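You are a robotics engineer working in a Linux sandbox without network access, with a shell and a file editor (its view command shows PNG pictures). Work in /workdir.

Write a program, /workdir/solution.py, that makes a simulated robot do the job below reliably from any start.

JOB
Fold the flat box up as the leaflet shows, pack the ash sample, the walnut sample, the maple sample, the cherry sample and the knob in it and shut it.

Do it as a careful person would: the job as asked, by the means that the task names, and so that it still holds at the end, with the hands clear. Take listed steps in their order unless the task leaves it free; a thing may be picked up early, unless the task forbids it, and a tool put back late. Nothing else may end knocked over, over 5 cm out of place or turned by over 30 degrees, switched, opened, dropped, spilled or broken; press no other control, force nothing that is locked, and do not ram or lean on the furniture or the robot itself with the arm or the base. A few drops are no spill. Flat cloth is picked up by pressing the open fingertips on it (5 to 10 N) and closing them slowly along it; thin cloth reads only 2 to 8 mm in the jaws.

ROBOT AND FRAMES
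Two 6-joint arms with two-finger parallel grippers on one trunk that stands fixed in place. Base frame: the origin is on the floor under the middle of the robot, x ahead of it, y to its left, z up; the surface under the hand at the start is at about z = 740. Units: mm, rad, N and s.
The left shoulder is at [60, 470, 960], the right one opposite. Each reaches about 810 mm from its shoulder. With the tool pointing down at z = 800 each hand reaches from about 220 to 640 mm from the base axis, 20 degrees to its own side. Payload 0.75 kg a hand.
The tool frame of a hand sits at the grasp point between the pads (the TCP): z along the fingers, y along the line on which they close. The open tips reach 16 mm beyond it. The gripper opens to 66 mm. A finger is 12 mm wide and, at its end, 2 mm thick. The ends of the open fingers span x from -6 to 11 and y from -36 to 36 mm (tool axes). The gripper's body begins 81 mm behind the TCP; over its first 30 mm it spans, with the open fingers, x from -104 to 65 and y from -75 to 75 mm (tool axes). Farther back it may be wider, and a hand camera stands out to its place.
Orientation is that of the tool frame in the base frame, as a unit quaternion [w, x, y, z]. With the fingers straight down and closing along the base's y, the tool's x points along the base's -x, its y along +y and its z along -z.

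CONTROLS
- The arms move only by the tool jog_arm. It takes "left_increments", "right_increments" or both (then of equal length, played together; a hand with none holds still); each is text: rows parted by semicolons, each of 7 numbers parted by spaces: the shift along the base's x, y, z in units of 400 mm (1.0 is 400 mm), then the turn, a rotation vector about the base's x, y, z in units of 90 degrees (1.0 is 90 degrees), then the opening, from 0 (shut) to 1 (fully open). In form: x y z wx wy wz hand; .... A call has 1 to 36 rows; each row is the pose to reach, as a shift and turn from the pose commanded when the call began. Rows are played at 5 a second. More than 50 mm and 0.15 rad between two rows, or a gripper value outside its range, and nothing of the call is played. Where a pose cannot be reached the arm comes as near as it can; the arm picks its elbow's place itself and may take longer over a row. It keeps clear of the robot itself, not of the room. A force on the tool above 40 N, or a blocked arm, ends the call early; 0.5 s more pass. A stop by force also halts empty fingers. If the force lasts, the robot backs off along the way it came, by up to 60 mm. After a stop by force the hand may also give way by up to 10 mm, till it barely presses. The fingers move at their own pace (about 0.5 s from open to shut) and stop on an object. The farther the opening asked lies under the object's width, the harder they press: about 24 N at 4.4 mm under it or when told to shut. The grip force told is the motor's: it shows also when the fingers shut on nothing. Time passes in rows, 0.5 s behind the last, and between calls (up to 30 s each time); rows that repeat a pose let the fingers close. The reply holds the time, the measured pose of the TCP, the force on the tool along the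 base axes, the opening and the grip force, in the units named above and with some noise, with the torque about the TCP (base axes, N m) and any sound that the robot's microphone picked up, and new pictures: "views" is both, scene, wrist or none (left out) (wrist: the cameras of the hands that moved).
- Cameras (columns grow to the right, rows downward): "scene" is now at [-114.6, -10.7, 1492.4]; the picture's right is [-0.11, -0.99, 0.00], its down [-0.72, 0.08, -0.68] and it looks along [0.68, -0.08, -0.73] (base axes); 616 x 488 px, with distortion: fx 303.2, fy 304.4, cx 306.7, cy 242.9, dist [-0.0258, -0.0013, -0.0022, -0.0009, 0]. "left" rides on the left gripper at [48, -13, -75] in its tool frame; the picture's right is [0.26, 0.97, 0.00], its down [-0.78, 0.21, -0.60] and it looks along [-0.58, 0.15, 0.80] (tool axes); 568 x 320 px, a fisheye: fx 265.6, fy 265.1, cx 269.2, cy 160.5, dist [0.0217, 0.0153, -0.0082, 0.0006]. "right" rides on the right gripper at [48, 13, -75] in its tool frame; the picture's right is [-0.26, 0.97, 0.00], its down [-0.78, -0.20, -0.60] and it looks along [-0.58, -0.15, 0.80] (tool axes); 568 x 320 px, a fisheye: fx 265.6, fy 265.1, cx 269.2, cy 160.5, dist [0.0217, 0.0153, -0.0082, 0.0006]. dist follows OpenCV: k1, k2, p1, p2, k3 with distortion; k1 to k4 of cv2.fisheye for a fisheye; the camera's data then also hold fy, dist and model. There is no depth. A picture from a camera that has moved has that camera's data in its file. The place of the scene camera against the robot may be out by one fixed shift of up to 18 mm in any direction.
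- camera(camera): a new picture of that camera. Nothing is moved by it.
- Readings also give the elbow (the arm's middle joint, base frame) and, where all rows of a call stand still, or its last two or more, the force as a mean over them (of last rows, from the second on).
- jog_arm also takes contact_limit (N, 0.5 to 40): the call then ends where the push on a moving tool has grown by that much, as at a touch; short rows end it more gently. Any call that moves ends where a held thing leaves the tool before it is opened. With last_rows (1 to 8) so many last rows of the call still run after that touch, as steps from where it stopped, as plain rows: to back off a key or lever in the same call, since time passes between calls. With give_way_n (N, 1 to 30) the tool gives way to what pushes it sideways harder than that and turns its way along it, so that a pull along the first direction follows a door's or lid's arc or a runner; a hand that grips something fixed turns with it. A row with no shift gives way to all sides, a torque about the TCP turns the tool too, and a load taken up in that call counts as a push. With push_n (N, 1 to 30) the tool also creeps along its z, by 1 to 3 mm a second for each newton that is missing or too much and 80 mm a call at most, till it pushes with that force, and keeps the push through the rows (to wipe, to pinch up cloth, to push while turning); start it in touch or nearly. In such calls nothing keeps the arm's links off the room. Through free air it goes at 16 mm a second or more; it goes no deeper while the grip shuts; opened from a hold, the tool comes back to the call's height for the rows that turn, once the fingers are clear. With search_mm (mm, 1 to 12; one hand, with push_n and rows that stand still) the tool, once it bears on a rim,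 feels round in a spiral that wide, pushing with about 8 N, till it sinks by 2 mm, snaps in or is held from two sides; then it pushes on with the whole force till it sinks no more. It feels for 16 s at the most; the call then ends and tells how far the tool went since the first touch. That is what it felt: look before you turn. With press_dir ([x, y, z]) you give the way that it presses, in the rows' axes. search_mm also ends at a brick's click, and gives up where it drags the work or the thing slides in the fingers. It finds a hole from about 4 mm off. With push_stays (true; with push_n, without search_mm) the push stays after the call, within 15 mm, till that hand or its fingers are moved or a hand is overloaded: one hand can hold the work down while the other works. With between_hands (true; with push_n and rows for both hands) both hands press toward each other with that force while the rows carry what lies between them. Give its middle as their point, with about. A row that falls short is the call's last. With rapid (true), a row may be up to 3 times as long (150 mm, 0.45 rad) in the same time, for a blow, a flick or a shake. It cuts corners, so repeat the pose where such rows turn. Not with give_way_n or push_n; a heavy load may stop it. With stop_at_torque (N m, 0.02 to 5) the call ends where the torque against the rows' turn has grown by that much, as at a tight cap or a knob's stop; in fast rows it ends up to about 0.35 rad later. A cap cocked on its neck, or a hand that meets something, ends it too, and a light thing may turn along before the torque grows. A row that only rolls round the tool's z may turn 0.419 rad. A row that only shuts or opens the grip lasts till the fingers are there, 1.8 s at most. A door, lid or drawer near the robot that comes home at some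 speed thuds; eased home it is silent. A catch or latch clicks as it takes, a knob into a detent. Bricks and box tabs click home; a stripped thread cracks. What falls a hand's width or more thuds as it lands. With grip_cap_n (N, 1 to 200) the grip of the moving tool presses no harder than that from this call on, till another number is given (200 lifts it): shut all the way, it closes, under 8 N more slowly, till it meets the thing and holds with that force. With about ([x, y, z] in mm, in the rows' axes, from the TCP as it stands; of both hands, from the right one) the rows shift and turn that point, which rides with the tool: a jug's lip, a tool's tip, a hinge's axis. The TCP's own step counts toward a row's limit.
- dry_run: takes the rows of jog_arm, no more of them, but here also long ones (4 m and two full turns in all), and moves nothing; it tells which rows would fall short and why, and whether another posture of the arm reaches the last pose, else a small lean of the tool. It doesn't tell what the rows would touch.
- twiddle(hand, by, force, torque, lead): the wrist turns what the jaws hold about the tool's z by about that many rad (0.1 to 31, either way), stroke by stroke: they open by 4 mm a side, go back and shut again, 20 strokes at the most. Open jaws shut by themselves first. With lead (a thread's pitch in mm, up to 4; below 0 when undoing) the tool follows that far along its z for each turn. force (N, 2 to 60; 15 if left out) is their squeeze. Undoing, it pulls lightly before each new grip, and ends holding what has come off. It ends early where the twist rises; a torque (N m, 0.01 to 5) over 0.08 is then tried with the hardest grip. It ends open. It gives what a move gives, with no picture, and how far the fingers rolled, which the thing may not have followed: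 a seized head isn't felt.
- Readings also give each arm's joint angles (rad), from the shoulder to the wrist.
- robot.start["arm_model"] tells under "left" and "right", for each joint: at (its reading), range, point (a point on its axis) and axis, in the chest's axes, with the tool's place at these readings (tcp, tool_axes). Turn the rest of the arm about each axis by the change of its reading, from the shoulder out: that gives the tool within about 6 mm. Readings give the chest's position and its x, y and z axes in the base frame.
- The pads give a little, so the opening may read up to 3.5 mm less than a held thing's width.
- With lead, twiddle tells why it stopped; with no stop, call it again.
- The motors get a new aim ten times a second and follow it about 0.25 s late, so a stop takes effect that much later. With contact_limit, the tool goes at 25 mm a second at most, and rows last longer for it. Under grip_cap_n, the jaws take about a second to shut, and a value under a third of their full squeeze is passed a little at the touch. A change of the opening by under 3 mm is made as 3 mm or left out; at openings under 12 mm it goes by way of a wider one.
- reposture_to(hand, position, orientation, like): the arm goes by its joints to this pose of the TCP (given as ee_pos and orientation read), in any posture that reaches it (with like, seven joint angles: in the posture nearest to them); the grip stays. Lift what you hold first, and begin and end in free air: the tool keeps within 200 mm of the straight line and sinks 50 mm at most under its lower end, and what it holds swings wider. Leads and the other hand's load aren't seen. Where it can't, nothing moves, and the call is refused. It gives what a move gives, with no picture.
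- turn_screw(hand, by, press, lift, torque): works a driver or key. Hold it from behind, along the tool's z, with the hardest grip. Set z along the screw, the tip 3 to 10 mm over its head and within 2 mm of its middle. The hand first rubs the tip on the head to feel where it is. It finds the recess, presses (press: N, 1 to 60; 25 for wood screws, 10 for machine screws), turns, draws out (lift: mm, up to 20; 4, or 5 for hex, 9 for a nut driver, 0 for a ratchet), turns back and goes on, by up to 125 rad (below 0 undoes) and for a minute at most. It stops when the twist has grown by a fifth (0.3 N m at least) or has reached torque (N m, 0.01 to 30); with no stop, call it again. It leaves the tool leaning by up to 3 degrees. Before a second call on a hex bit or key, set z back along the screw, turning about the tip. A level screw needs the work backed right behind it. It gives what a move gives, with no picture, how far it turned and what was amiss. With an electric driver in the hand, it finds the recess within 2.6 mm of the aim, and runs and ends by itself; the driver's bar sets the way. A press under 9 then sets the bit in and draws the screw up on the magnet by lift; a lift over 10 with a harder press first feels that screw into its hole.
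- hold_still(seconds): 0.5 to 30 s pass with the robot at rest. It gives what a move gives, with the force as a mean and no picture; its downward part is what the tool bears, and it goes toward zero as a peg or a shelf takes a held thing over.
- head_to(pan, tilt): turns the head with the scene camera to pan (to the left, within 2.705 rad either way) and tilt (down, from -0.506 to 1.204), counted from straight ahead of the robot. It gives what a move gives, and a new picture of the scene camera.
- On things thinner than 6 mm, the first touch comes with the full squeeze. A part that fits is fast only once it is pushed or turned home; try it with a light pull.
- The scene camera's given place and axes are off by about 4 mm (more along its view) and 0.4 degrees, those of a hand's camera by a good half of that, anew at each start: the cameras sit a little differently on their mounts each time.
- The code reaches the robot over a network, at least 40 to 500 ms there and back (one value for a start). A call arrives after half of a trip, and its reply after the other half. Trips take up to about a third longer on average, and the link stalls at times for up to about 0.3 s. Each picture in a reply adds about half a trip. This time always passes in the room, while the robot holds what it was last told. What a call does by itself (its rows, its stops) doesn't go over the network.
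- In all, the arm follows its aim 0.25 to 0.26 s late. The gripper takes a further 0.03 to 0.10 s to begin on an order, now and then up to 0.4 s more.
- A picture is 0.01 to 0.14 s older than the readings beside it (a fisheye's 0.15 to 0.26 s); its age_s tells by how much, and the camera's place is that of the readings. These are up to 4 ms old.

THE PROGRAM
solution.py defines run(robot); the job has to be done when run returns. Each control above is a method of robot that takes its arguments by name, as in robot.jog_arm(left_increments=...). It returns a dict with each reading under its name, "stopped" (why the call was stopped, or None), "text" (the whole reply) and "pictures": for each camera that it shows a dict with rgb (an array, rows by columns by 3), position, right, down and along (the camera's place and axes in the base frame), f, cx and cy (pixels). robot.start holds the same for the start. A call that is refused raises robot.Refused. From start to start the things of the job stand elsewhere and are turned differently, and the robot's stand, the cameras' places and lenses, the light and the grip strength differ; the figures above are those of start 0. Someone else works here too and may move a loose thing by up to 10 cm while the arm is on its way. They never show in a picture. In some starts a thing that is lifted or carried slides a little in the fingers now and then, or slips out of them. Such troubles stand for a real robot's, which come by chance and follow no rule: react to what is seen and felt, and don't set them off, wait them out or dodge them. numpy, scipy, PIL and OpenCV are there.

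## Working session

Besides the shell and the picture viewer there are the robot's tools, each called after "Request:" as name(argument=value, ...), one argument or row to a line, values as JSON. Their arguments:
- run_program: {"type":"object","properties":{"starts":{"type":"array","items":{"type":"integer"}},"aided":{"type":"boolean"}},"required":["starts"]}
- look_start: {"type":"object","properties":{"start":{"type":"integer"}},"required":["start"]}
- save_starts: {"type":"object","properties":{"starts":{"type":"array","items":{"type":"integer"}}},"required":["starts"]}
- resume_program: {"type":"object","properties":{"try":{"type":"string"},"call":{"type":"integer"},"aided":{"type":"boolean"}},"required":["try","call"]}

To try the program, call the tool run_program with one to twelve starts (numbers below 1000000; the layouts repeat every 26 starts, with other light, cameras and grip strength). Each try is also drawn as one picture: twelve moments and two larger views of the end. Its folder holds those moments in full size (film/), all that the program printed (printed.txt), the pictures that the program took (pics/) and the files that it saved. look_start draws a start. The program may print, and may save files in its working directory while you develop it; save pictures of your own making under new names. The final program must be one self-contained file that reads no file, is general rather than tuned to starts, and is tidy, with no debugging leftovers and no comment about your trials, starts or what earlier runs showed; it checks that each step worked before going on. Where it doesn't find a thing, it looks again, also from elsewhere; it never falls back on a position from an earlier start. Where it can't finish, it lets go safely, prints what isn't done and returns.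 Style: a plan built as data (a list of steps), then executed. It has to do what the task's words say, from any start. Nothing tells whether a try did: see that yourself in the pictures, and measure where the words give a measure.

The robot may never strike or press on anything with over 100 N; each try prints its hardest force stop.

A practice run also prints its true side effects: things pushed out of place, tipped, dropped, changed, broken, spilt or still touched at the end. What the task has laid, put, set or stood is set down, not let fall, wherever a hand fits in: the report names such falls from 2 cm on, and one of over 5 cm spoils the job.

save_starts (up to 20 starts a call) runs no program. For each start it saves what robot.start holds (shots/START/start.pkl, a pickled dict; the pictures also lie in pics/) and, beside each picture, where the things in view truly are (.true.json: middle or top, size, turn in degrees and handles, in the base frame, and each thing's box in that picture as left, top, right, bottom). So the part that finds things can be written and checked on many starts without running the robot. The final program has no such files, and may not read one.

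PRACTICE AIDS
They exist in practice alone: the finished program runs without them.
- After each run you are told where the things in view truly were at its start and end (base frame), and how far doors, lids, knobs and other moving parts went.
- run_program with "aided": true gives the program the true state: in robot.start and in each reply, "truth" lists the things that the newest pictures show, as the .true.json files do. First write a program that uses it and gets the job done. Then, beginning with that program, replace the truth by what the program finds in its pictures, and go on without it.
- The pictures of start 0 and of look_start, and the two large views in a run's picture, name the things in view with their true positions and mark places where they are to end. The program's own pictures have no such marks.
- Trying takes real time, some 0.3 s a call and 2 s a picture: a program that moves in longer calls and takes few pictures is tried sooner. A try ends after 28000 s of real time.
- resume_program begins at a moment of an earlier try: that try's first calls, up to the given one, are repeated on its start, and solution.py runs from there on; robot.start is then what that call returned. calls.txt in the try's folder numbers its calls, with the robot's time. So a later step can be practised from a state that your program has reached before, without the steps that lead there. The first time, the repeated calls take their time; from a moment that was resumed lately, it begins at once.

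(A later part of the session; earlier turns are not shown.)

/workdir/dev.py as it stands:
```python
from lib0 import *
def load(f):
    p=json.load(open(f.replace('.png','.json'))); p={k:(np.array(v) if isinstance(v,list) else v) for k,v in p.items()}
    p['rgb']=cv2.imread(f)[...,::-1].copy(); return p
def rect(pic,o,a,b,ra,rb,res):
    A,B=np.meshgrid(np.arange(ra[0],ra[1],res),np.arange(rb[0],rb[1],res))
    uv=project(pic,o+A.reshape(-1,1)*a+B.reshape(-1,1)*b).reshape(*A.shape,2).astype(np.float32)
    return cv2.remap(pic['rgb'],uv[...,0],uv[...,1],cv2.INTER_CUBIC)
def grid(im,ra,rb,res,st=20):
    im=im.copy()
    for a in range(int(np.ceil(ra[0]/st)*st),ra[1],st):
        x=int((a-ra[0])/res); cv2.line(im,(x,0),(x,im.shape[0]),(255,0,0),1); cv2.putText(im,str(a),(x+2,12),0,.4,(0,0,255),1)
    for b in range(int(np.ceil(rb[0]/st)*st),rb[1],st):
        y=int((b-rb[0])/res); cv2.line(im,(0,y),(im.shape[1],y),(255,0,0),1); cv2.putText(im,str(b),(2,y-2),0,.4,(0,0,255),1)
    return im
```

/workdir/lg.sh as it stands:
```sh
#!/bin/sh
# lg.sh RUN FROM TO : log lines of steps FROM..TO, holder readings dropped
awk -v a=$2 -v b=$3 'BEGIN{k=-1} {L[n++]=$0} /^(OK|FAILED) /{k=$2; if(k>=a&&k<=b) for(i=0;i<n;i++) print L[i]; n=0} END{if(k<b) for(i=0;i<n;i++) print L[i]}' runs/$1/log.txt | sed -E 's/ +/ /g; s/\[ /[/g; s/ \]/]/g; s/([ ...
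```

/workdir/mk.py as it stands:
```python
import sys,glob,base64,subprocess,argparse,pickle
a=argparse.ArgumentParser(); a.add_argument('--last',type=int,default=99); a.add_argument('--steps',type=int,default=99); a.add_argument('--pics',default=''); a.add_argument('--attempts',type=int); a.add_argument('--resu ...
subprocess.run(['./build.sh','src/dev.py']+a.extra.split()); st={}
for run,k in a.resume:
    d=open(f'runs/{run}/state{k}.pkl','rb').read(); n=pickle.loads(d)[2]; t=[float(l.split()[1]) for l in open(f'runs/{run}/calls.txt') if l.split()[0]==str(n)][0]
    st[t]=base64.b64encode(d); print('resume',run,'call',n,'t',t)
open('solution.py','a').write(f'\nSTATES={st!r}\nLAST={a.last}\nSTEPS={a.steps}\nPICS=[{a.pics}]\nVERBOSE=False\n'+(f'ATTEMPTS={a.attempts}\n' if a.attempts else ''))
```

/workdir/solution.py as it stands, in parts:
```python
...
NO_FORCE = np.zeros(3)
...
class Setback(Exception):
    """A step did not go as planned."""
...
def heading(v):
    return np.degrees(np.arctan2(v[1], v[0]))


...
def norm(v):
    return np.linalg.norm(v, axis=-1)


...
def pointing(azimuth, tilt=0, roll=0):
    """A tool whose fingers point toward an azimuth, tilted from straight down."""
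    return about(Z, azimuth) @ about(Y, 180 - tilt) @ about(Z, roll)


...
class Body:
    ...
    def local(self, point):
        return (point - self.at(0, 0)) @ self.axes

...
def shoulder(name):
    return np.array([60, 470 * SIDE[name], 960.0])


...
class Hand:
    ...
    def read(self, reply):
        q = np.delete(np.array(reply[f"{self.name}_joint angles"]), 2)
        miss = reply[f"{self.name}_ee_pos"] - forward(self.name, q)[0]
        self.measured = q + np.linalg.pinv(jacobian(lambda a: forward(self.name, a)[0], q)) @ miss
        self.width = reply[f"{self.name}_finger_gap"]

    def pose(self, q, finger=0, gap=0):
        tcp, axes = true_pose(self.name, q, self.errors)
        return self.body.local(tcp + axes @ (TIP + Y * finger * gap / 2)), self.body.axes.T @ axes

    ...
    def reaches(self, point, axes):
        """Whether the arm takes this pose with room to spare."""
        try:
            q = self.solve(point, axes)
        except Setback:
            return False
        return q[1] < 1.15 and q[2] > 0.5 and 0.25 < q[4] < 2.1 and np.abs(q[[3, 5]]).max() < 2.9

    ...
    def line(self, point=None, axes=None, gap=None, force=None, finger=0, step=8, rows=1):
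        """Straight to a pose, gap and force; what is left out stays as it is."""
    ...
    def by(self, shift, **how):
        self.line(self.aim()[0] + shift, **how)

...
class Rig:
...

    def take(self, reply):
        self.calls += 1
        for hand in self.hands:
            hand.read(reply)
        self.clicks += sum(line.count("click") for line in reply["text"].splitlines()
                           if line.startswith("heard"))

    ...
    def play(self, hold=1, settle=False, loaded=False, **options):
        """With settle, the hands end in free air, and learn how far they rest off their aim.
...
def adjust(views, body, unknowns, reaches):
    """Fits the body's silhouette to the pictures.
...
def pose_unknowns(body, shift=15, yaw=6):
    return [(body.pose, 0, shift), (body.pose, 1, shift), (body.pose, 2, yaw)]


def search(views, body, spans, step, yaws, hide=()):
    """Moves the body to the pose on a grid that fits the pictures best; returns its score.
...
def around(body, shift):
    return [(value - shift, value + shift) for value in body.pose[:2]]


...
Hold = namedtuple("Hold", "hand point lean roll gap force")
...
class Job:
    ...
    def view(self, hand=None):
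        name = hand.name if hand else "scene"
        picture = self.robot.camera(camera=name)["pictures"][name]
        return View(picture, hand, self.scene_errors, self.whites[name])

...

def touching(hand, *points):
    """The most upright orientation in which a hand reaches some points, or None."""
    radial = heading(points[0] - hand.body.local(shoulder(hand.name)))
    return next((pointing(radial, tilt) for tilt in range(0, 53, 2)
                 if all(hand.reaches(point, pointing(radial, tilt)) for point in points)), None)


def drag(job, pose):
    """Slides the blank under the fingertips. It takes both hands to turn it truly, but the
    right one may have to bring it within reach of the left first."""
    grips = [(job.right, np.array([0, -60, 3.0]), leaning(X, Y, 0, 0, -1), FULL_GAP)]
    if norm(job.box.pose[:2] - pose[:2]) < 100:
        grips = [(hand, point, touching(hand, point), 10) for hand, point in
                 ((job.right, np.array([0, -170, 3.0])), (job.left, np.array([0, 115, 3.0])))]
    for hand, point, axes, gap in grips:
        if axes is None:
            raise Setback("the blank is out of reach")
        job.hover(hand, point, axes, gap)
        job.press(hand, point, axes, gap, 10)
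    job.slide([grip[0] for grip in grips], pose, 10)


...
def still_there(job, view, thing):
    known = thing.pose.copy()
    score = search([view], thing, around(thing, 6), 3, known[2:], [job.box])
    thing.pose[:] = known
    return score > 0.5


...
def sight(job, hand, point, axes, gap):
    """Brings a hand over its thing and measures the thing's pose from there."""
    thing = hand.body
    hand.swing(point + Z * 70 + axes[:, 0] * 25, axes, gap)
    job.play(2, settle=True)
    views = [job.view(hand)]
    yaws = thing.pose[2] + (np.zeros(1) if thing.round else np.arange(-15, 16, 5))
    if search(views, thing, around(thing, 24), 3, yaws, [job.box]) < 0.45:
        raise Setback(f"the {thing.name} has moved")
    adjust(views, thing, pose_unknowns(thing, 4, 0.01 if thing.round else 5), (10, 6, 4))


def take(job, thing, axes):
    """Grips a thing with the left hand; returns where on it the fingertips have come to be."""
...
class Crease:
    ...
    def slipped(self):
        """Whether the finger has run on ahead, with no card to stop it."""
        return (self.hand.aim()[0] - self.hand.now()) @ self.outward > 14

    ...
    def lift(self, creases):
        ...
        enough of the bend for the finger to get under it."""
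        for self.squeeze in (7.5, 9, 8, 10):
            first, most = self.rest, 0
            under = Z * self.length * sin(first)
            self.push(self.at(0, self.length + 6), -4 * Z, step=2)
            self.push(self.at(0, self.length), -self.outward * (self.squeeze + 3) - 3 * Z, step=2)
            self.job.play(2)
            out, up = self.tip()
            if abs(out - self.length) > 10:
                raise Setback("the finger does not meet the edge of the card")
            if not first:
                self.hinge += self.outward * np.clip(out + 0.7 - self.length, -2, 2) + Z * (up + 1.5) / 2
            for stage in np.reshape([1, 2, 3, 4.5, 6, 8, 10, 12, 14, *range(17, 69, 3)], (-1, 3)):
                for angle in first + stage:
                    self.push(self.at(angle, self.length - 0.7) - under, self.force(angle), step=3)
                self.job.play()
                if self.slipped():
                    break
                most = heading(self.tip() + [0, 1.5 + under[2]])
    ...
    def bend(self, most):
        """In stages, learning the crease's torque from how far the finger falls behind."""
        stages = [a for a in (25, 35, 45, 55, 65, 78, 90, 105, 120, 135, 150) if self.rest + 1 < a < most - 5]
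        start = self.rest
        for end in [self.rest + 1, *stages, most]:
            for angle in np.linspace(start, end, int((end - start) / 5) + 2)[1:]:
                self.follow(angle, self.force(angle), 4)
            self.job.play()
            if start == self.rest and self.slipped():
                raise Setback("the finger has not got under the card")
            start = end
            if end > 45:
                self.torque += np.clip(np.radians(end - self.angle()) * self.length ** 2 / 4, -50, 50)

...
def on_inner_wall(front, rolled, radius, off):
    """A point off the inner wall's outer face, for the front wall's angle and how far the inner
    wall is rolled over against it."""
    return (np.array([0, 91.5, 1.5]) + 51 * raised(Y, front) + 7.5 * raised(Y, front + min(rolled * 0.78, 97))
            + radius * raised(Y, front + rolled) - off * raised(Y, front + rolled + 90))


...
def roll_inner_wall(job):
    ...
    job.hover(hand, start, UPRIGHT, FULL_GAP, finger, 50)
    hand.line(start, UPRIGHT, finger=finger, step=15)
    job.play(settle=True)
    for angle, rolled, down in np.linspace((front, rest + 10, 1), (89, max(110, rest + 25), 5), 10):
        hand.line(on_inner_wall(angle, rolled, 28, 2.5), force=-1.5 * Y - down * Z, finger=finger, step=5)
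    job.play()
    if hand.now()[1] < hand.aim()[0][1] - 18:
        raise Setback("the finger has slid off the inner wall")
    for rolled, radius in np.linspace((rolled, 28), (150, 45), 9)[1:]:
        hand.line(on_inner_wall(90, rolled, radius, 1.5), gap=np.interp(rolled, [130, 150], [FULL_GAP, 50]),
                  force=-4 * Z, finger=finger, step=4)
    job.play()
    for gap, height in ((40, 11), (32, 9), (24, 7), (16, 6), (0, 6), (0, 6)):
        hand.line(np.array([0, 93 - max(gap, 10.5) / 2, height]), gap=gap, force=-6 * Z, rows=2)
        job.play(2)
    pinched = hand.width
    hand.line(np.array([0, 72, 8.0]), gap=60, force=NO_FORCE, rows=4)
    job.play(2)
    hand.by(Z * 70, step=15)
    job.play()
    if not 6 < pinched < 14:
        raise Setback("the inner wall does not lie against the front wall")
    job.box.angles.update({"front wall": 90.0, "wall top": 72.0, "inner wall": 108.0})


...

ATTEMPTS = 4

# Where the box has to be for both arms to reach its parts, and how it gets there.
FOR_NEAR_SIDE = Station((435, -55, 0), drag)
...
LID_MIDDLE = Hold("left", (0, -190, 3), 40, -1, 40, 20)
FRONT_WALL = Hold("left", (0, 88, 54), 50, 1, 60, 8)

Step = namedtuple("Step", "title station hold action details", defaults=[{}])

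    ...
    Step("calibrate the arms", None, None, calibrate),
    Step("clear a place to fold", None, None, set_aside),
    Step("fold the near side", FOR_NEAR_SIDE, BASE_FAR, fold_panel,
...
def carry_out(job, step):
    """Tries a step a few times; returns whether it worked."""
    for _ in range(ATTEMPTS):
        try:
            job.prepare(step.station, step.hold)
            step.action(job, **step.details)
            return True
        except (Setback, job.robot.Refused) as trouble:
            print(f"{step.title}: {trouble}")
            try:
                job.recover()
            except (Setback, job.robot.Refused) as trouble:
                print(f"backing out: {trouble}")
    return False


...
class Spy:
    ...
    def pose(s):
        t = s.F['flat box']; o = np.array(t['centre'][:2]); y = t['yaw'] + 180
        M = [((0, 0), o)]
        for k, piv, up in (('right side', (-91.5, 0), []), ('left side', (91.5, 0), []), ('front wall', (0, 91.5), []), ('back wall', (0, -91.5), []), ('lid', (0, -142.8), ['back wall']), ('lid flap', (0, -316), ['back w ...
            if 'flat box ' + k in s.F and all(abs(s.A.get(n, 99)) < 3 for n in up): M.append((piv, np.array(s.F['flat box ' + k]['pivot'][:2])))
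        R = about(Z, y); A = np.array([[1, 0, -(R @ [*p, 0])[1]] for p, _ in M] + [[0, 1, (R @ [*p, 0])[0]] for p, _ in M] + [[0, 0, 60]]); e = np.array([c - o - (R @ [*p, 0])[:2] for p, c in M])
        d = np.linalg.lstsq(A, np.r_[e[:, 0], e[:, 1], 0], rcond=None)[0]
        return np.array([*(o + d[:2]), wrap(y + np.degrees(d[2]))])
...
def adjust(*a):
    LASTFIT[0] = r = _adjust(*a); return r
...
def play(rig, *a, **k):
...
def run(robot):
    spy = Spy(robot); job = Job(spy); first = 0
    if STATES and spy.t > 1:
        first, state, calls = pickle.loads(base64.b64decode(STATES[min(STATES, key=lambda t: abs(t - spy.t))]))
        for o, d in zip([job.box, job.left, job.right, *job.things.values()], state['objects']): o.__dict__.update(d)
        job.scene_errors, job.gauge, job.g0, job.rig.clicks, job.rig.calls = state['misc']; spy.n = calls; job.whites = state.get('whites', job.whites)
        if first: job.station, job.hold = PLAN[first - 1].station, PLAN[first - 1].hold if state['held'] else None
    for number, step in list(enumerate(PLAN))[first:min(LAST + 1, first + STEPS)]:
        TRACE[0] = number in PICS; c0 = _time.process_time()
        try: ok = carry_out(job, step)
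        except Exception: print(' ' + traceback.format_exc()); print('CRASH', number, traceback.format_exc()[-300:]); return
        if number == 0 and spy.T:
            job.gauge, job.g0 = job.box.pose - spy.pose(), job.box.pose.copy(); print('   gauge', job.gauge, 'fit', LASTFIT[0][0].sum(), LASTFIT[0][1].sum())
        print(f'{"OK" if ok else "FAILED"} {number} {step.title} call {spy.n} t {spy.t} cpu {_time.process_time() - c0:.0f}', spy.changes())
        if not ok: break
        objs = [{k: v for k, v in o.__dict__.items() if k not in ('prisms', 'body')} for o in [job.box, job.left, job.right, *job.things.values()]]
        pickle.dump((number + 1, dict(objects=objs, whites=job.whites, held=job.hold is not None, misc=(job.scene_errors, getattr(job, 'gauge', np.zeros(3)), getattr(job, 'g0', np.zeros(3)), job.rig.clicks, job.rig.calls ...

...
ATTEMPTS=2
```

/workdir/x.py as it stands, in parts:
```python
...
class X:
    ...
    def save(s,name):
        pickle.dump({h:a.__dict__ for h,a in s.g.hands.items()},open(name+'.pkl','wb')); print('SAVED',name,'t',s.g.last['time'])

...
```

```bash
cd /workdir; F='s/ r\[[^]]*\] d\[[^]]*\] g0//'; for s in 4 1 2; do echo == $s; ./lg.sh 052_start$s 9 10 | grep -v look | sed -E "$F" | head -21 | cut -c1-100 | awk 'NR>3'; done
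```

```text
== 4
 367 l[-0.7 53.1 69.8] d[-0.7 1.9 0.5] g66 fw=91 wt=15 nfe=92 iw=21 
 368 l[0.2 49.9 45.2] d[0.2 -0.2 -3.2] g50 fw=88 wt=98 nfe=90 iw=39 ffe=90 
 369 l[2.7 120.5 120.1] d[2.7 4.4 -1.9] g50 fw=50 wt=53 iw=18 
OK 9 crease the top of the front wall call 369 t 798.3 cpu 2 fw=50 wt=53 iw=18 ffe=90
 371 l[3.8 159.3 127.3] d[3.8 4.1 -0.6] g66 
 374 l[0.7 157.2 79.8] d[0.7 2 1.9] g66 
 375 l[-3.2 87.7 40.3] d[-3.2 -2.9 -4.4] g66 fw=90 wt=87 iw=26 
 376 l[-2.6 78.7 9.6] d[-2.6 -6.5 -2.4] g50 wt=97 iw=43 
 377 l[-4.4 74.9 3.4] d[-4.4 1.9 -7.6] g40 fw=88 
 378 l[-4.2 75.8 3.3] d[-4.2 -1.2 -5.7] g37 wt=86 iw=56 
 379 l[-4.1 78.4 3.3] d[-4.1 -2.6 -3.7] g32 fw=87 wt=62 iw=86 
 380 l[-4.1 80.8 3.5] d[-4.1 -4.2 -2.5] g27 wt=59 iw=98 
 381 l[-4.2 81.6 3.5] d[-4.2 -6.2 -2.5] g26 wt=53 iw=104 
 382 l[-4.2 81.7 3.5] d[-4.2 -6.1 -2.5] g26 fw=88 
 383 l[-0.6 74 4.5] d[-0.6 2 -3.5] g60 fw=72 wt=55 iw=59 
 384 l[-1.4 71.9 74.3] d[-1.4 -0.1 -3.7] g60 fw=52 
roll the inner wall over the ears: the inner wall does not lie against the front wall
 385 l[-3 72.9 170.5] d[-2 -1.1 -3.8] g66 
== 1
 350 l[0.4 52.1 68.1] d[0.4 1.5 -0.8] g66 fw=91 wt=22 
 351 l[0.3 50.2 46.8] d[0.3 0.2 -1.6] g49 wt=98 iw=30 ffe=92 
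 352 l[2.1 120.7 119.8] d[2.1 4.6 -2.2] g50 fw=51 wt=53 iw=14 
OK 9 crease the top of the front wall call 352 t 813.3 cpu 2 fw=51 wt=53 iw=14 ffe=92
 354 l[1.9 160.2 128.6] d[1.9 6.3 -0.4] g66 
 357 l[2.2 153.7 78.3] d[2.2 -0.2 -0.7] g66 
 358 l[-2 89.1 41.4] d[-2 -1.4 -3.3] g66 fw=90 wt=90 iw=20 
 359 l[-2.3 81.1 11.1] d[-2.3 -4.2 -0.9] g50 nfe=90 wt=98 iw=45 
 360 l[-4.6 73.9 3.5] d[-4.6 0.9 -7.5] g40 fw=88 wt=96 ffe=90 
 361 l[-4.5 75.7 1.4] d[-4.5 -1.3 -7.6] g36 wt=93 iw=53 
 362 l[-4.6 78.1 1.3] d[-4.6 -2.9 -5.7] g31 wt=73 iw=79 
 363 l[-4.5 78.9 1.5] d[-4.5 -6.1 -4.5] g29 wt=66 iw=88 
 364 l[-4.7 80 1.4] d[-4.7 -7.7 -4.6] g27 wt=57 iw=99 
 365 l[-4.8 80.1 1.4] d[-4.8 -7.6 -4.6] g27 
 366 l[-1.2 72.6 5.8] d[-1.2 0.6 -2.2] g60 fw=73 iw=55 
 367 l[-0.4 71.9 74.9] d[-0.4 -0.1 -3.1] g60 fw=52 
roll the inner wall over the ears: the inner wall does not lie against the front wall
 368 l[-2.2 73.9 171.9] d[-2.1 -0.2 -3] g66 
== 2
 369 l[0.1 52.3 69] d[0.1 1.6 -0] g66 fw=90 wt=14 iw=19 
 370 l[-0.2 50.4 45.8] d[-0.2 0.3 -2.6] g50 fw=88 wt=97 iw=34 
 371 l[4.1 122.1 119.8] d[4.1 6 -2.2] g50 fw=50 wt=52 iw=17 ffe=89 
OK 9 crease the top of the front wall call 371 t 761.0 cpu 2 fw=50 wt=52 ffe=89
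 373 l[3.9 160.7 127.6] d[3.9 4.9 -0.2] g66 
 376 l[0.9 157.3 77] d[0.9 1.5 -0.9] g66 
 377 l[-2.6 90.3 41.6] d[-2.6 -0.3 -3.1] g66 fw=90 nfe=91 wt=86 iw=23 
 378 l[-2.5 81.2 12.1] d[-2.5 -4 0] g52 wt=98 iw=45 
 379 l[-4.7 73.8 5.9] d[-4.7 0.8 -5.1] g40 nfe=90 
 STOP 380 stopped in row 3 (left hand): the held thing left the tool; the commanded pose is now the 
 381 l[-4.7 78.1 3] d[-4.7 1.1 -6] g32 fw=89 iw=57 
 382 l[-4.3 79.9 2.6] d[-4.3 -1.1 -4.4] g25 wt=95 iw=66 [408.9 34.5 -0.1]
 383 l[-4.3 82.7 2.7] d[-4.3 -2.3 -3.3] g19 wt=80 iw=87 
 384 l[-4.1 87.7 2.5] d[-4.1 -0.1 -3.5] g8 wt=70 iw=110 
 385 l[-4.1 87.7 2.5] d[-4.1 -0.1 -3.5] g8 
 386 l[1.6 69.7 12.8] d[1.6 -2.3 4.8] g60 
 387 l[0.6 69.9 80.7] d[0.6 -2.1 2.7] g60 
OK 10 roll the inner wall over the ears call 387 t 791.3 cpu 2 fw=90 wt=70 iw=108
```

```bash
cd /workdir && F='s/ r\[[^]]*\] d\[[^]]*\] g0//'; echo == 12; ./lg.sh 052_start12 8 8 | sed -E "$F" | cut -c1-120 | head -19; echo == 6;  ./lg.sh 052_start6 1 1 | grep -B5 "do not get past" | cut -c1-80; echo == 2; ./lg.sh 052_start2 22 22 | head -8
```

```text
== 12
 look372 [411.7 37.9 -0.9] err[-1.2 1.1 -0.2] fit[192]/[2] fw 0/0 wt 0/0
 373 l[1 172.6 47.2] d[1 1.1 0.5] g65 
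 376 l[-0.4 172.6 13.1] d[-0.4 1 -0.6] g65 
 377 l[-1 171.6 4.5] d[-1 0 -1.3] g65 
 378 l[-0.2 166.1 4.8] d[-0.2 0.5 3.1] g66 
 379 l[-0.3 165.8 4.7] d[-0.3 -0.1 -1] g66 
 380 l[-0.4 165.6 7.7] d[-0.4 -0.1 -2.7] g66 fw=2 
 381 l[-0.1 165.5 14] d[-0.1 0.7 -1.9] g66 wt=2 iw=2 
 382 l[-0.1 164.1 22.1] d[-0.1 1.8 -1.8] g66 wt=7 iw=6 
 383 l[-0.3 161.4 29.5] d[-0.3 2.7 -2] g66 wt=11 iw=11 
 384 l[-0.2 155.1 38.2] d[-0.2 1.2 -0.1] g66 fw=-0 wt=21 iw=19 
 385 l[-0.6 147.5 46.1] d[-0.6 -0.6 1.8] g66 iw=29 
 386 l[-1 137.4 52.7] d[-1 -4.1 3.4] g66 wt=22 iw=43 
 387 l[-2.4 181.5 5.1] d[-2.4 -0.1 -0.9] g65 wt=7 iw=17 
 lift387 squeeze 7.5 rest 18 hinge [0 145.6 2.7] wt=7 iw=17
 388 l[-8.1 147 9.2] d[-8.1 -17.4 2.9] g66 wt=14 iw=29 
raise the front wall: the finger has not got under the card
 389 l[-7.1 150.6 110.2] d[0.5 -0.9 1.1] g65 wt=8 iw=18 
 390 r[-0.5 -69.3 91] d[-1.7 -1.6 -4.5] g14 
== 6
 114 l[-26.5 -2.6 57.5] d[-3.8 -2.6 -8.9] g66 
 sight115 maple sample [599.9 76.5 -30.5] before[6.4 11.9 -78 0 0] after[2.3 10.
 116 l[-0.5 0.5 36.1] d[-0.5 0.5 -2.9] g66 
 117 l[1.7 0.2 29.9] d[1.7 0.2 4.9] g66 
 118 l[3.1 -0.1 19.2] d[3.1 -0.1 9.2] g66 
clear a place to fold: the fingers do not get past the maple sample
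--
 129 l[-24.3 -0.5 63.2] d[-1.6 -0.5 -3.3] g66 
 sight130 maple sample [597.8 83.3 -56.7] before[3.3 9.4 -63.5 0 0] after[1.3 16
 131 l[-3.3 2.4 39.1] d[-3.3 2.4 0.1] g66 
 132 l[-0.9 2.5 22.5] d[-0.9 2.5 -2.5] g66 
 133 l[4.2 4.4 19.2] d[4.2 4.4 9.2] g66 
clear a place to fold: the fingers do not get past the maple sample
== 2
 648 l[-74.6 205.9 162.2] d[4 1.2 4.5] g66 
 look649 [421 129.4 1.5] err[0.4 1.7 0.3] fit[259]/[1] nfe 95/90
 650 l[-2.4 88.3 121.1] d[-2.4 0.3 -2.9] g60 
 look652 l [419.6 129.9 1.5] err[-0.9 2.1 0.1] fit[258 154]/[0 2] nfe 95/90
 653 l[-2.7 88.2 69.7] d[-2.7 0.2 -1.2] g60 
 654 l[-2.1 89.2 60.7] d[-2.1 1.2 -2.3] g60 
 655 l[-5.5 94.3 49] d[-5.5 6.3 -10] g60 
shut the lid: the left hand does not bear on the box
```

```bash
cd /workdir && ./lg.sh 052_start12 8 8 | sed -E 's/ r\[[^]]*\] d\[[^]]*\] g0//' | grep -B7 "does not meet" | cut -c1-130; echo; ./lg.sh 051_start18 1 1 | grep -E -B3 -A1 "g24 *$" | cut -c1-90 | head -40; grep -E "^(11[2-5]|12[7-9]|130) " runs/052_start6/calls.txt | cut -c1-80; ls runs/052_start6/pics | tail -8
```

```text
 look404 [412.4 38.2 -0.5] err[-0.9 1.2 -0.2] fit[198]/[13] fw 0/0 wt 0/8 iw 0/18
 405 l[-1 167.4 46.3] d[-1 -4.1 -0.4] g65 
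 look407 l [413.6 38.8 -0.6] err[0.3 2.2 -0.1] fit[216 26]/[9 9] wt 0/8 iw 0/18
 408 l[-0.8 171.3 14.7] d[-0.8 -0.2 1] g65 
 409 l[-1.3 171.9 4.4] d[-1.3 0.4 -1.4] g65 
 410 l[-7.2 141.4 6.4] d[-7.2 -24.2 4.6] g66 fw=3 wt=16 iw=31 
 lift410 squeeze 7.5 rest 0 hinge [0 144.5 1.5] fw=3 wt=16 iw=31
raise the front wall: the finger does not meet the edge of the card

 put133 knob w32.3 err[-5.3 3.8 0 3 0]
 134 l[-392.5 354.5 168.1] d[5.9 -2.5 7.5] g66 
 137 l[-16.2 18.1 70.7] d[-1.8 0.9 -6.4] g66 
 139 l[-2.2 3.7 26.1] d[-2.2 3.7 -7] g24 
 140 l[-1.2 1.6 23.1] d[-1.2 1.6 -2] g24 
 141 l[0.8 -2.3 21.6] d[0.8 -2.3 0.5] g24 
 142 l[3.3 1.7 21.3] d[2.5 4.1 0.3] g24 
 143 l[2.5 2.5 21] d[1.7 4.9 -0.1] g24 
 144 l[2.4 2.5 20.9] d[1.6 4.8 -0.2] g24 
 145 l[1.9 1.2 21.6] d[1.1 3.5 0.5] g24 
 146 l[-0 -3.4 21.4] d[-0.9 -1.1 0.3] g24 
 147 l[5.1 -5.4 96.4] d[5.1 -1.9 5.4] g24 
 148 l[-392.8 358.4 168.7] d[5.8 1.6 8.2] g66 
112 219.1 s camera
113 219.4 s camera
114 223.4 s jog_arm
115 223.5 s camera
127 247.1 s camera
128 247.4 s camera
129 251.4 s jog_arm
130 251.5 s camera
140_left.json
140_left.png
154_scene.json
154_scene.png
155_scene.json
155_scene.png
157_left.json
157_left.png
```

```bash
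cd /workdir && ls runs/052_start6/pics | grep png | tail -7 | tr '\n' ' '; python3 - <<'EOF'
from PIL import Image
a=Image.open('runs/052_start6/pics/155_scene.png').crop((100,150,400,350)).resize((600,400),Image.LANCZOS)
b=Image.open('runs/052_start6/pics/157_left.png')
o=Image.new('RGB',(1168,400)); o.paste(a,(0,0)); o.paste(b,(600,0)); o.save('/tmp/a.png')
EOF
./lg.sh 051_start18 1 1 | tail -22 | cut -c1-110 | grep -E "sight|put|g24|clear"; grep sight runs/052_start*/log.txt | cut -c1-170
```

```text
122_left.png 137_scene.png 138_scene.png 140_left.png 154_scene.png 155_scene.png 157_left.png  144 l[2.4 2.5 20.9] d[1.6 4.8 -0.2] g24 
 145 l[1.9 1.2 21.6] d[1.1 3.5 0.5] g24 
 146 l[-0 -3.4 21.4] d[-0.9 -1.1 0.3] g24 
 147 l[5.1 -5.4 96.4] d[5.1 -1.9 5.4] g24 
OK 1 clear a place to fold call 169 t 302.5 cpu 9 
runs/052_start12/log.txt:   sight89 walnut sample [498.   64.3   6.1] before[ 1.5  2.9 -7.   0.   0. ] after[ 3.5  1.2 -0.9  0.   0. ] fit[67]/[0]
runs/052_start4/log.txt:   sight49 cherry sample [352.2 127.5   1.8] before[ 4.7 -1.2 -2.   0.   0. ] after[ 4.9  0.3 -0.2  0.   0. ] fit[78]/[0]
runs/052_start4/log.txt:   sight97 walnut sample [501.8  34.6   1.4] before[ 4.7  0.8 -2.   0.   0. ] after[ 4.5 -0.6 -0.6  0.   0. ] fit[78]/[0]
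runs/052_start4/log.txt:   sight127 maple sample [475.2  25.9  14.6] before[ 8.7 -6.2  0.   0.   0. ] after[ 3.9 -0.3 -0.4  0.   0. ] fit[77]/[0]
runs/052_start6/log.txt:   sight115 maple sample [599.9  76.5 -30.5] before[  6.4  11.9 -78.    0.    0. ] after[  2.3  10.4 -63.5   0.    0. ] fit[5]/[54]
runs/052_start6/log.txt:   sight130 maple sample [597.8  83.3 -56.7] before[  3.3   9.4 -63.5   0.    0. ] after[  1.3  16.2 -89.7   0.    0. ] fit[32]/[34]
```

View /tmp/a.png

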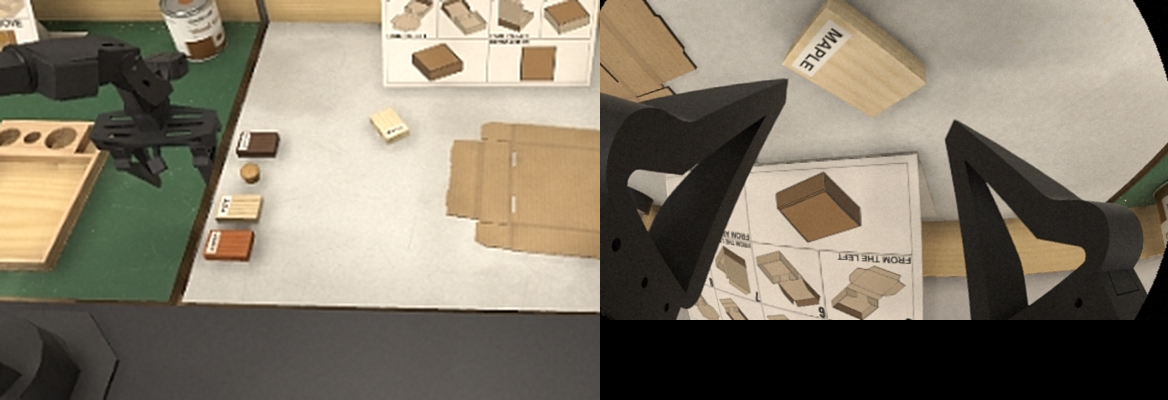

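```bash
cd /workdir && cat > ed.py <<'EOF'
class F:
    def __init__(s,n): s.p=f'/workdir/src/{n}.py'; s.t=open(s.p).read()
    def sub(s,a,b):
        assert s.t.count(a)==1,(s.t.count(a),a); s.t=s.t.replace(a,b); s.save()
    def cut(s,a,b,new):
        assert s.t.count(a)==1,(s.t.count(a),a); i=s.t.index(a); j=s.t.index(b,i); s.t=s.t[:i]+new+s.t[j:]; s.save()
    def save(s): open(s.p,'w').write(s.t)
p1,p2,p3,p4,p5,dev=[F(n) for n in 'p1 p2 p3 p4 p5 dev'.split()]
EOF
python3 - <<'EOF'
from ed import *
p4.cut('def touching(','def drag(','''def touching(hand, *points):
    """The most upright orientation in which a hand reaches the farthest of some points, or None."""
    root = hand.body.local(shoulder(hand.name))
    point = max(points, key=lambda point: norm(point - root))
    choices = [pointing(heading(point - root), tilt) for tilt in range(0, 53, 2)]
    return next((axes for axes in choices if hand.reaches(point, axes)), None)


''')
p4.cut('    views = [job.view(hand)]\n    yaws','def take(','''    views, yaw = [job.view(hand)], thing.pose[2]
    yaws = yaw + (np.zeros(1) if thing.round else np.arange(-90, 90, 6))
    if search(views, thing, around(thing, 24), 3, yaws, [job.box]) < 0.45:
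        raise Setback(f"the {thing.name} has moved")
    adjust(views, thing, pose_unknowns(thing, 4, 0.01 if thing.round else 5), (10, 6, 4))
    if abs(thing.pose[2] - yaw) > 25:
        raise Setback(f"the {thing.name} lies otherwise than it seemed")


''')
p4.sub('return score > 0.5\n','return score > 0.4\n')
p5.sub('''            if abs(out - self.length) > 10:
                raise Setback("the finger does not meet the edge of the card")
''','''            if out > self.length + 10:
                raise Setback("the finger does not get to the edge of the card")
            if out < self.length - 10:      # it was off the table already
                self.rest = 15
                return
''')
p5.sub('''            if start == self.rest and self.slipped():
                raise Setback("the finger has not got under the card")
''','')
p5.cut('    for rolled, radius in np.linspace((rolled, 28), (150, 45), 9)','    if not 6 < pinched','''    job.box.angles.update({"front wall": 52.0, "wall top": 50.0, "inner wall": 50.0})
    for rolled, radius, spare in np.linspace((rolled, 28, 25), (158, 41, -20), 13)[1:]:
        tip = on_inner_wall(90, rolled, radius, 1.5)
        hand.line(tip, gap=92 - tip[1] + max(spare, 0), force=-6 * Z, finger=finger, step=4)
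    job.play(2)
    for gap, down in ((20, 2), (15, 0), (0, 0), (0, -4)):
        if hand.width > 12:
            hand.line(np.array([0, 93 - max(gap, 10.5) / 2, 13]), gap=gap, force=-Z * down, rows=2)
            job.play(2)
    pinched = hand.width
    hand.line(np.array([0, 72, 14.0]), gap=60, force=NO_FORCE, rows=4)
    job.play(2)
    hand.by(Z * 70, step=15)
    job.play()
''')
p5.sub('Hold("left", (0, 88, 54), 50','Hold("left", (0, 82, 54), 50')
p5.sub('ATTEMPTS = 4\n\n','')
p5.sub('"title station hold action details", defaults=[{}])','"title station hold action details attempts", defaults=[{}, 4])')
p5.sub('None, None, set_aside),','None, None, set_aside, attempts=10),')
p5.sub('range(ATTEMPTS)','range(step.attempts)')
dev.sub('ok = carry_out(job, step)','ok = carry_out(job, step._replace(attempts=ATTEMPTS) if ATTEMPTS and number != 1 else step)')
EOF
sed -i "s/(f'ATTEMPTS={a.attempts}\\\\n' if a.attempts else '')/f'ATTEMPTS={a.attempts}\\\\n'/" mk.py; tail -1 mk.py
python3 mk.py --steps 2 --attempts 2 --pics 22 --resume 052_start4 9 --resume 052_start1 9 --resume 052_start2 21; tail -3 solution.py
```

```text
open('solution.py','a').write(f'\nSTATES={st!r}\nLAST={a.last}\nSTEPS={a.steps}\nPICS=[{a.pics}]\nVERBOSE=False\n'+f'ATTEMPTS={a.attempts}\n')
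resume 052_start4 call 369 t 798.3
resume 052_start1 call 352 t 813.3
resume 052_start2 call 647 t 1291.9
PICS=[22]
VERBOSE=False
ATTEMPTS=2
```

Request:
resume_program(
  try="052_start4",
  call=369,
  aided=true,
)

```text
start 4: the program ran to its end; ended at 857 s after 32 calls; force stops 0; side effects: sample box is still touched; picture: runs/053_start4/film.png
truly, at the start (base frame, mm): flat box middle [370.0, -217.0, 741.0], turned -169.0 degrees; ash sample middle [303.0, 40.0, 749.0], turned -65.0 degrees; flat box inside top [370.0, -219.0, 743.0], turned -169.0 degrees; walnut sample middle [502.0, 39.0, 749.0], turned -88.0 degrees; maple sample middle [534.0, -44.0, 749.0], turned -77.0 degrees; cherry sample middle [352.0, 131.0, 749.0], turned -88.0 degrees; knob middle [544.0, 158.0, 754.0], turned -87.0 degrees; flat box front wall middle [347.0, -102.0, 741.0], turned to -0.0 degrees (shut 90.0, open 0.0); flat box wall top middle [341.0, -74.0, 741.0], turned to -0.0 degrees (shut 90.0, open 0.0); flat box right front ear middle [232.0, -125.0, 741.0], turned to -0.0 degrees (shut 90.0, open 0.0); flat box right side middle [255.0, -240.0, 741.0], turned to 0.0 degrees (shut 90.0, open 0.0); flat box inner wall middle [336.0, -46.0, 741.0], turned to -0.0 degrees (shut 90.0, open 0.0); flat box left front ear middle [462.0, -79.0, 741.0], turned to -0.0 degrees (shut 90.0, open 0.0); flat box left side middle [485.0, -194.0, 741.0], turned to 0.0 degrees (shut 90.0, open 0.0); flat box back wall middle [393.0, -332.0, 741.0], turned to -0.0 degrees (shut 90.0, open 0.0); flat box right back ear middle [278.0, -355.0, 741.0], turned to 0.0 degrees (shut 90.0, open 0.0)
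truly, at the end (base frame, mm): flat box middle [416.0, 42.0, 741.0], turned -179.0 degrees; ash sample middle [396.0, 311.0, 749.0], turned 1.0 degrees; flat box inside top [416.0, 40.0, 743.0], turned -179.0 degrees; walnut sample middle [540.0, 314.0, 749.0], turned -179.0 degrees; maple sample middle [613.0, 312.0, 749.0], turned -180.0 degrees; cherry sample middle [324.0, 310.0, 749.0], turned -179.0 degrees; knob middle [467.0, 310.0, 754.0], turned -145.0 degrees; flat box wall top middle [415.0, 131.0, 793.0], turned to 88.7 degrees (shut 90.0, open 0.0); flat box back wall middle [417.0, -75.0, 741.0], turned to 0.0 degrees (shut 90.0, open 0.0); flat box right back ear middle [354.0, -46.0, 767.0], turned to 90.2 degrees (shut 90.0, open 0.0); flat box left back ear middle [479.0, -45.0, 766.0], turned to 91.3 degrees (shut 90.0, open 0.0); flat box inner wall middle [415.0, 127.0, 768.0], turned to 90.5 degrees (shut 90.0, open 0.0); flat box front wall middle [415.0, 134.0, 767.0], turned to 89.4 degrees (shut 90.0, open 0.0); flat box right front ear middle [353.0, 130.0, 767.0], turned to 89.6 degrees (shut 90.0, open 0.0); flat box left front ear middle [477.0, 131.0, 766.0], turned to 89.6 degrees (shut 90.0, open 0.0); flat box right side middle [324.0, 41.0, 767.0], turned to 90.0 degrees (shut 90.0, open 0.0)
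truly, parts that move: flat box front wall turns from 90 (shut) to 0 (open) degrees: -0 at the start, -0 to 90.6 on the way, 89.4 at the end; flat box wall top turns from 90 (shut) to 0 (open) degrees: -0 at the start, -0 to 97.7 on the way, 88.7 at the end; flat box right front ear turns from 90 (shut) to 0 (open) degrees: -0 at the start, -71.5 to 170.2 on the way, 89.6 at the end; flat box right side turns from 90 (shut) to 0 (open) degrees: 0 at the start, 0 to 159 on the way, 90 at the end; flat box inner wall turns from 90 (shut) to 0 (open) degrees: -0 at the start, -0 to 109.5 on the way, 90.5 at the end; flat box left front ear turns from 90 (shut) to 0 (open) degrees: -0 at the start, -77.3 to 172 on the way, 89.6 at the end; flat box left side turns from 90 (shut) to 0 (open) degrees: 0 at the start, 0 to 160.8 on the way, 91.5 at the end; flat box back wall turns from 90 (shut) to 0 (open) degrees: -0 at the start, -0.5 to -0 on the way, 0 at the end
```

Request:
resume_program(
  try="052_start1",
  call=352,
  aided=true,
)

```text
start 1: the program ran to its end; ended at 917 s after 44 calls; force stops 1, the hardest at 40 N; side effects: none; picture: runs/054_start1/film.png
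truly, at the start (base frame, mm): flat box middle [387.0, -221.0, 741.0], turned 170.0 degrees; ash sample middle [346.0, 66.0, 749.0], turned -91.0 degrees; flat box inside top [387.0, -223.0, 743.0], turned 170.0 degrees; walnut sample middle [445.0, 63.0, 749.0], turned -68.0 degrees; maple sample middle [600.0, 85.0, 749.0], turned -103.0 degrees; cherry sample middle [393.0, 185.0, 749.0], turned -124.0 degrees; knob middle [558.0, 172.0, 754.0], turned -58.0 degrees; flat box right front ear middle [292.0, -86.0, 741.0], turned to -0.0 degrees (shut 90.0, open 0.0); flat box right side middle [272.0, -201.0, 741.0], turned to 0.0 degrees (shut 90.0, open 0.0); flat box front wall middle [407.0, -106.0, 741.0], turned to -0.0 degrees (shut 90.0, open 0.0); flat box wall top middle [412.0, -77.0, 741.0], turned to -0.0 degrees (shut 90.0, open 0.0); flat box inner wall middle [417.0, -49.0, 741.0], turned to -0.0 degrees (shut 90.0, open 0.0); flat box right back ear middle [252.0, -316.0, 741.0], turned to 0.0 degrees (shut 90.0, open 0.0); flat box back wall middle [367.0, -337.0, 741.0], turned to -0.0 degrees (shut 90.0, open 0.0); flat box left front ear middle [523.0, -126.0, 741.0], turned to -0.0 degrees (shut 90.0, open 0.0); flat box left side middle [503.0, -241.0, 741.0], turned to 0.0 degrees (shut 90.0, open 0.0)
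truly, at the end (base frame, mm): flat box middle [408.0, 43.0, 742.0], turned -178.0 degrees; ash sample middle [391.0, 307.0, 749.0], turned -180.0 degrees; flat box inside top [408.0, 41.0, 743.0], turned -178.0 degrees; walnut sample middle [462.0, 307.0, 749.0], turned -180.0 degrees; maple sample middle [608.0, 306.0, 749.0], turned -180.0 degrees; cherry sample middle [319.0, 308.0, 749.0], turned -180.0 degrees; knob middle [533.0, 306.0, 754.0], turned -117.0 degrees; flat box lid flap middle [419.0, -294.0, 742.0], turned to 0.0 degrees (shut 90.0, open 0.0); flat box wall top middle [403.0, 165.0, 785.0], turned to 56.6 degrees (shut 90.0, open 0.0); flat box right lid wing middle [309.0, -193.0, 742.0], turned to 0.0 degrees (shut 90.0, open 0.0); flat box inner wall middle [404.0, 140.0, 796.0], turned to 53.4 degrees (shut 90.0, open 0.0); flat box lid middle [416.0, -186.0, 741.0], turned to -0.0 degrees (shut 90.0, open 0.0); flat box front wall middle [404.0, 151.0, 762.0], turned to 51.3 degrees (shut 90.0, open 0.0); flat box right front ear middle [343.0, 128.0, 767.0], turned to 91.8 degrees (shut 90.0, open 0.0); flat box left front ear middle [467.0, 131.0, 767.0], turned to 93.9 degrees (shut 90.0, open 0.0); flat box left lid wing middle [523.0, -186.0, 742.0], turned to 0.0 degrees (shut 90.0, open 0.0)
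truly, parts that move: flat box right front ear turns from 90 (shut) to 0 (open) degrees: -0 at the start, -68.9 to 169.9 on the way, 91.8 at the end; flat box right side turns from 90 (shut) to 0 (open) degrees: 0 at the start, 0 to 158.1 on the way, 90.2 at the end; flat box front wall turns from 90 (shut) to 0 (open) degrees: -0 at the start, -0 to 90.6 on the way, 51.3 at the end; flat box wall top turns from 90 (shut) to 0 (open) degrees: -0 at the start, -0 to 98.3 on the way, 56.6 at the end; flat box inner wall turns from 90 (shut) to 0 (open) degrees: -0 at the start, -0 to 99.1 on the way, 53.4 at the end; flat box right back ear turns from 90 (shut) to 0 (open) degrees: 0 at the start, -68.8 to 172 on the way, 92 at the end; flat box back wall turns from 90 (shut) to 0 (open) degrees: -0 at the start, -0 to 0.6 on the way, -0 at the end; flat box left front ear turns from 90 (shut) to 0 (open) degrees: -0 at the start, -75.3 to 172 on the way, 93.9 at the end
roll the inner wall over the ears: the inner wall does not lie against the front wall
roll the inner wall over the ears: stopped in row 5 (left hand): the force on the tool passed its limit at 40 N (the readings are from after the stop)
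FAILED 10 roll the inner wall over the ears call 396 t 917.0 cpu 4 iw=53 fbe=93 nbe=92 wt=57 fs=90 ns=90 fw=51 ffe=94 nfe=92
```

Request:
resume_program(
  try="052_start2",
  call=647,
  aided=true,
)

```text
start 2: the program ran to its end; ended at 1424 s after 131 calls; force stops 0; side effects: none; picture: runs/055_start2/film.png
truly, at the start (base frame, mm): flat box middle [428.0, -236.0, 741.0], turned -174.0 degrees; ash sample middle [310.0, 25.0, 749.0], turned -95.0 degrees; flat box inside top [428.0, -238.0, 743.0], turned -174.0 degrees; walnut sample middle [407.0, 33.0, 749.0], turned -83.0 degrees; maple sample middle [550.0, 11.0, 749.0], turned -78.0 degrees; cherry sample middle [403.0, 141.0, 749.0], turned -96.0 degrees; knob middle [543.0, 102.0, 754.0], turned -83.0 degrees; flat box right side middle [311.0, -249.0, 741.0], turned to 0.0 degrees (shut 90.0, open 0.0); flat box front wall middle [415.0, -120.0, 741.0], turned to -0.0 degrees (shut 90.0, open 0.0); flat box right front ear middle [299.0, -132.0, 741.0], turned to -0.0 degrees (shut 90.0, open 0.0); flat box wall top middle [412.0, -91.0, 741.0], turned to -0.0 degrees (shut 90.0, open 0.0); flat box inner wall middle [410.0, -63.0, 741.0], turned to -0.0 degrees (shut 90.0, open 0.0); flat box back wall middle [440.0, -353.0, 741.0], turned to -0.0 degrees (shut 90.0, open 0.0); flat box right back ear middle [324.0, -365.0, 741.0], turned to 0.0 degrees (shut 90.0, open 0.0); flat box left side middle [544.0, -224.0, 741.0], turned to 0.0 degrees (shut 90.0, open 0.0); flat box left front ear middle [532.0, -107.0, 741.0], turned to -0.0 degrees (shut 90.0, open 0.0)
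truly, at the end (base frame, mm): flat box middle [413.0, 118.0, 741.0], turned -179.0 degrees; ash sample middle [370.0, 75.0, 752.0], turned -179.0 degrees; flat box inside top [413.0, 116.0, 743.0], turned -179.0 degrees; walnut sample middle [456.0, 75.0, 752.0], turned -179.0 degrees; maple sample middle [370.0, 155.0, 752.0], turned -179.0 degrees; cherry sample middle [455.0, 155.0, 752.0], turned -178.0 degrees; knob middle [416.0, 116.0, 757.0], turned -116.0 degrees; flat box wall top middle [411.0, 207.0, 793.0], turned to 85.7 degrees (shut 90.0, open 0.0); flat box front wall middle [411.0, 210.0, 767.0], turned to 89.5 degrees (shut 90.0, open 0.0); flat box inner wall middle [411.0, 203.0, 768.0], turned to 93.5 degrees (shut 90.0, open 0.0); flat box right side middle [321.0, 117.0, 767.0], turned to 89.7 degrees (shut 90.0, open 0.0); flat box lid flap middle [413.0, 61.0, 960.0], turned to 37.3 degrees (shut 90.0, open 0.0); flat box right lid wing middle [329.0, 38.0, 862.0], turned to 94.9 degrees (shut 90.0, open 0.0); flat box left side middle [504.0, 119.0, 767.0], turned to 89.1 degrees (shut 90.0, open 0.0); flat box lid middle [414.0, 20.0, 865.0], turned to 54.5 degrees (shut 90.0, open 0.0); flat box right back ear middle [351.0, 28.0, 767.0], turned to 89.0 degrees (shut 90.0, open 0.0)
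truly, parts that move: flat box right side turns from 90 (shut) to 0 (open) degrees: 0 at the start, 0 to 158.5 on the way, 89.7 at the end; flat box front wall turns from 90 (shut) to 0 (open) degrees: -0 at the start, -0 to 90.5 on the way, 89.5 at the end; flat box right front ear turns from 90 (shut) to 0 (open) degrees: -0 at the start, -69.9 to 169.9 on the way, 89.6 at the end; flat box wall top turns from 90 (shut) to 0 (open) degrees: -0 at the start, -0 to 97.8 on the way, 85.7 at the end; flat box inner wall turns from 90 (shut) to 0 (open) degrees: -0 at the start, -0 to 109.7 on the way, 93.5 at the end; flat box back wall turns from 90 (shut) to 0 (open) degrees: -0 at the start, -0.1 to 90.5 on the way, 52 at the end; flat box right back ear turns from 90 (shut) to 0 (open) degrees: 0 at the start, -69.8 to 172 on the way, 89 at the end; flat box left side turns from 90 (shut) to 0 (open) degrees: 0 at the start, 0 to 159.3 on the way, 89.1 at the end
shut the lid: the box is not to be seen
shut the lid: the box is not to be seen
FAILED 22 shut the lid call 778 t 1422.7 cpu 5 wt=86 fs=89 iw=94 fw=90 ns=90 fbe=89 ffe=90 nbe=89 nfe=90 flap=37 nw=95 lid=54 fw=89 bw=52
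```

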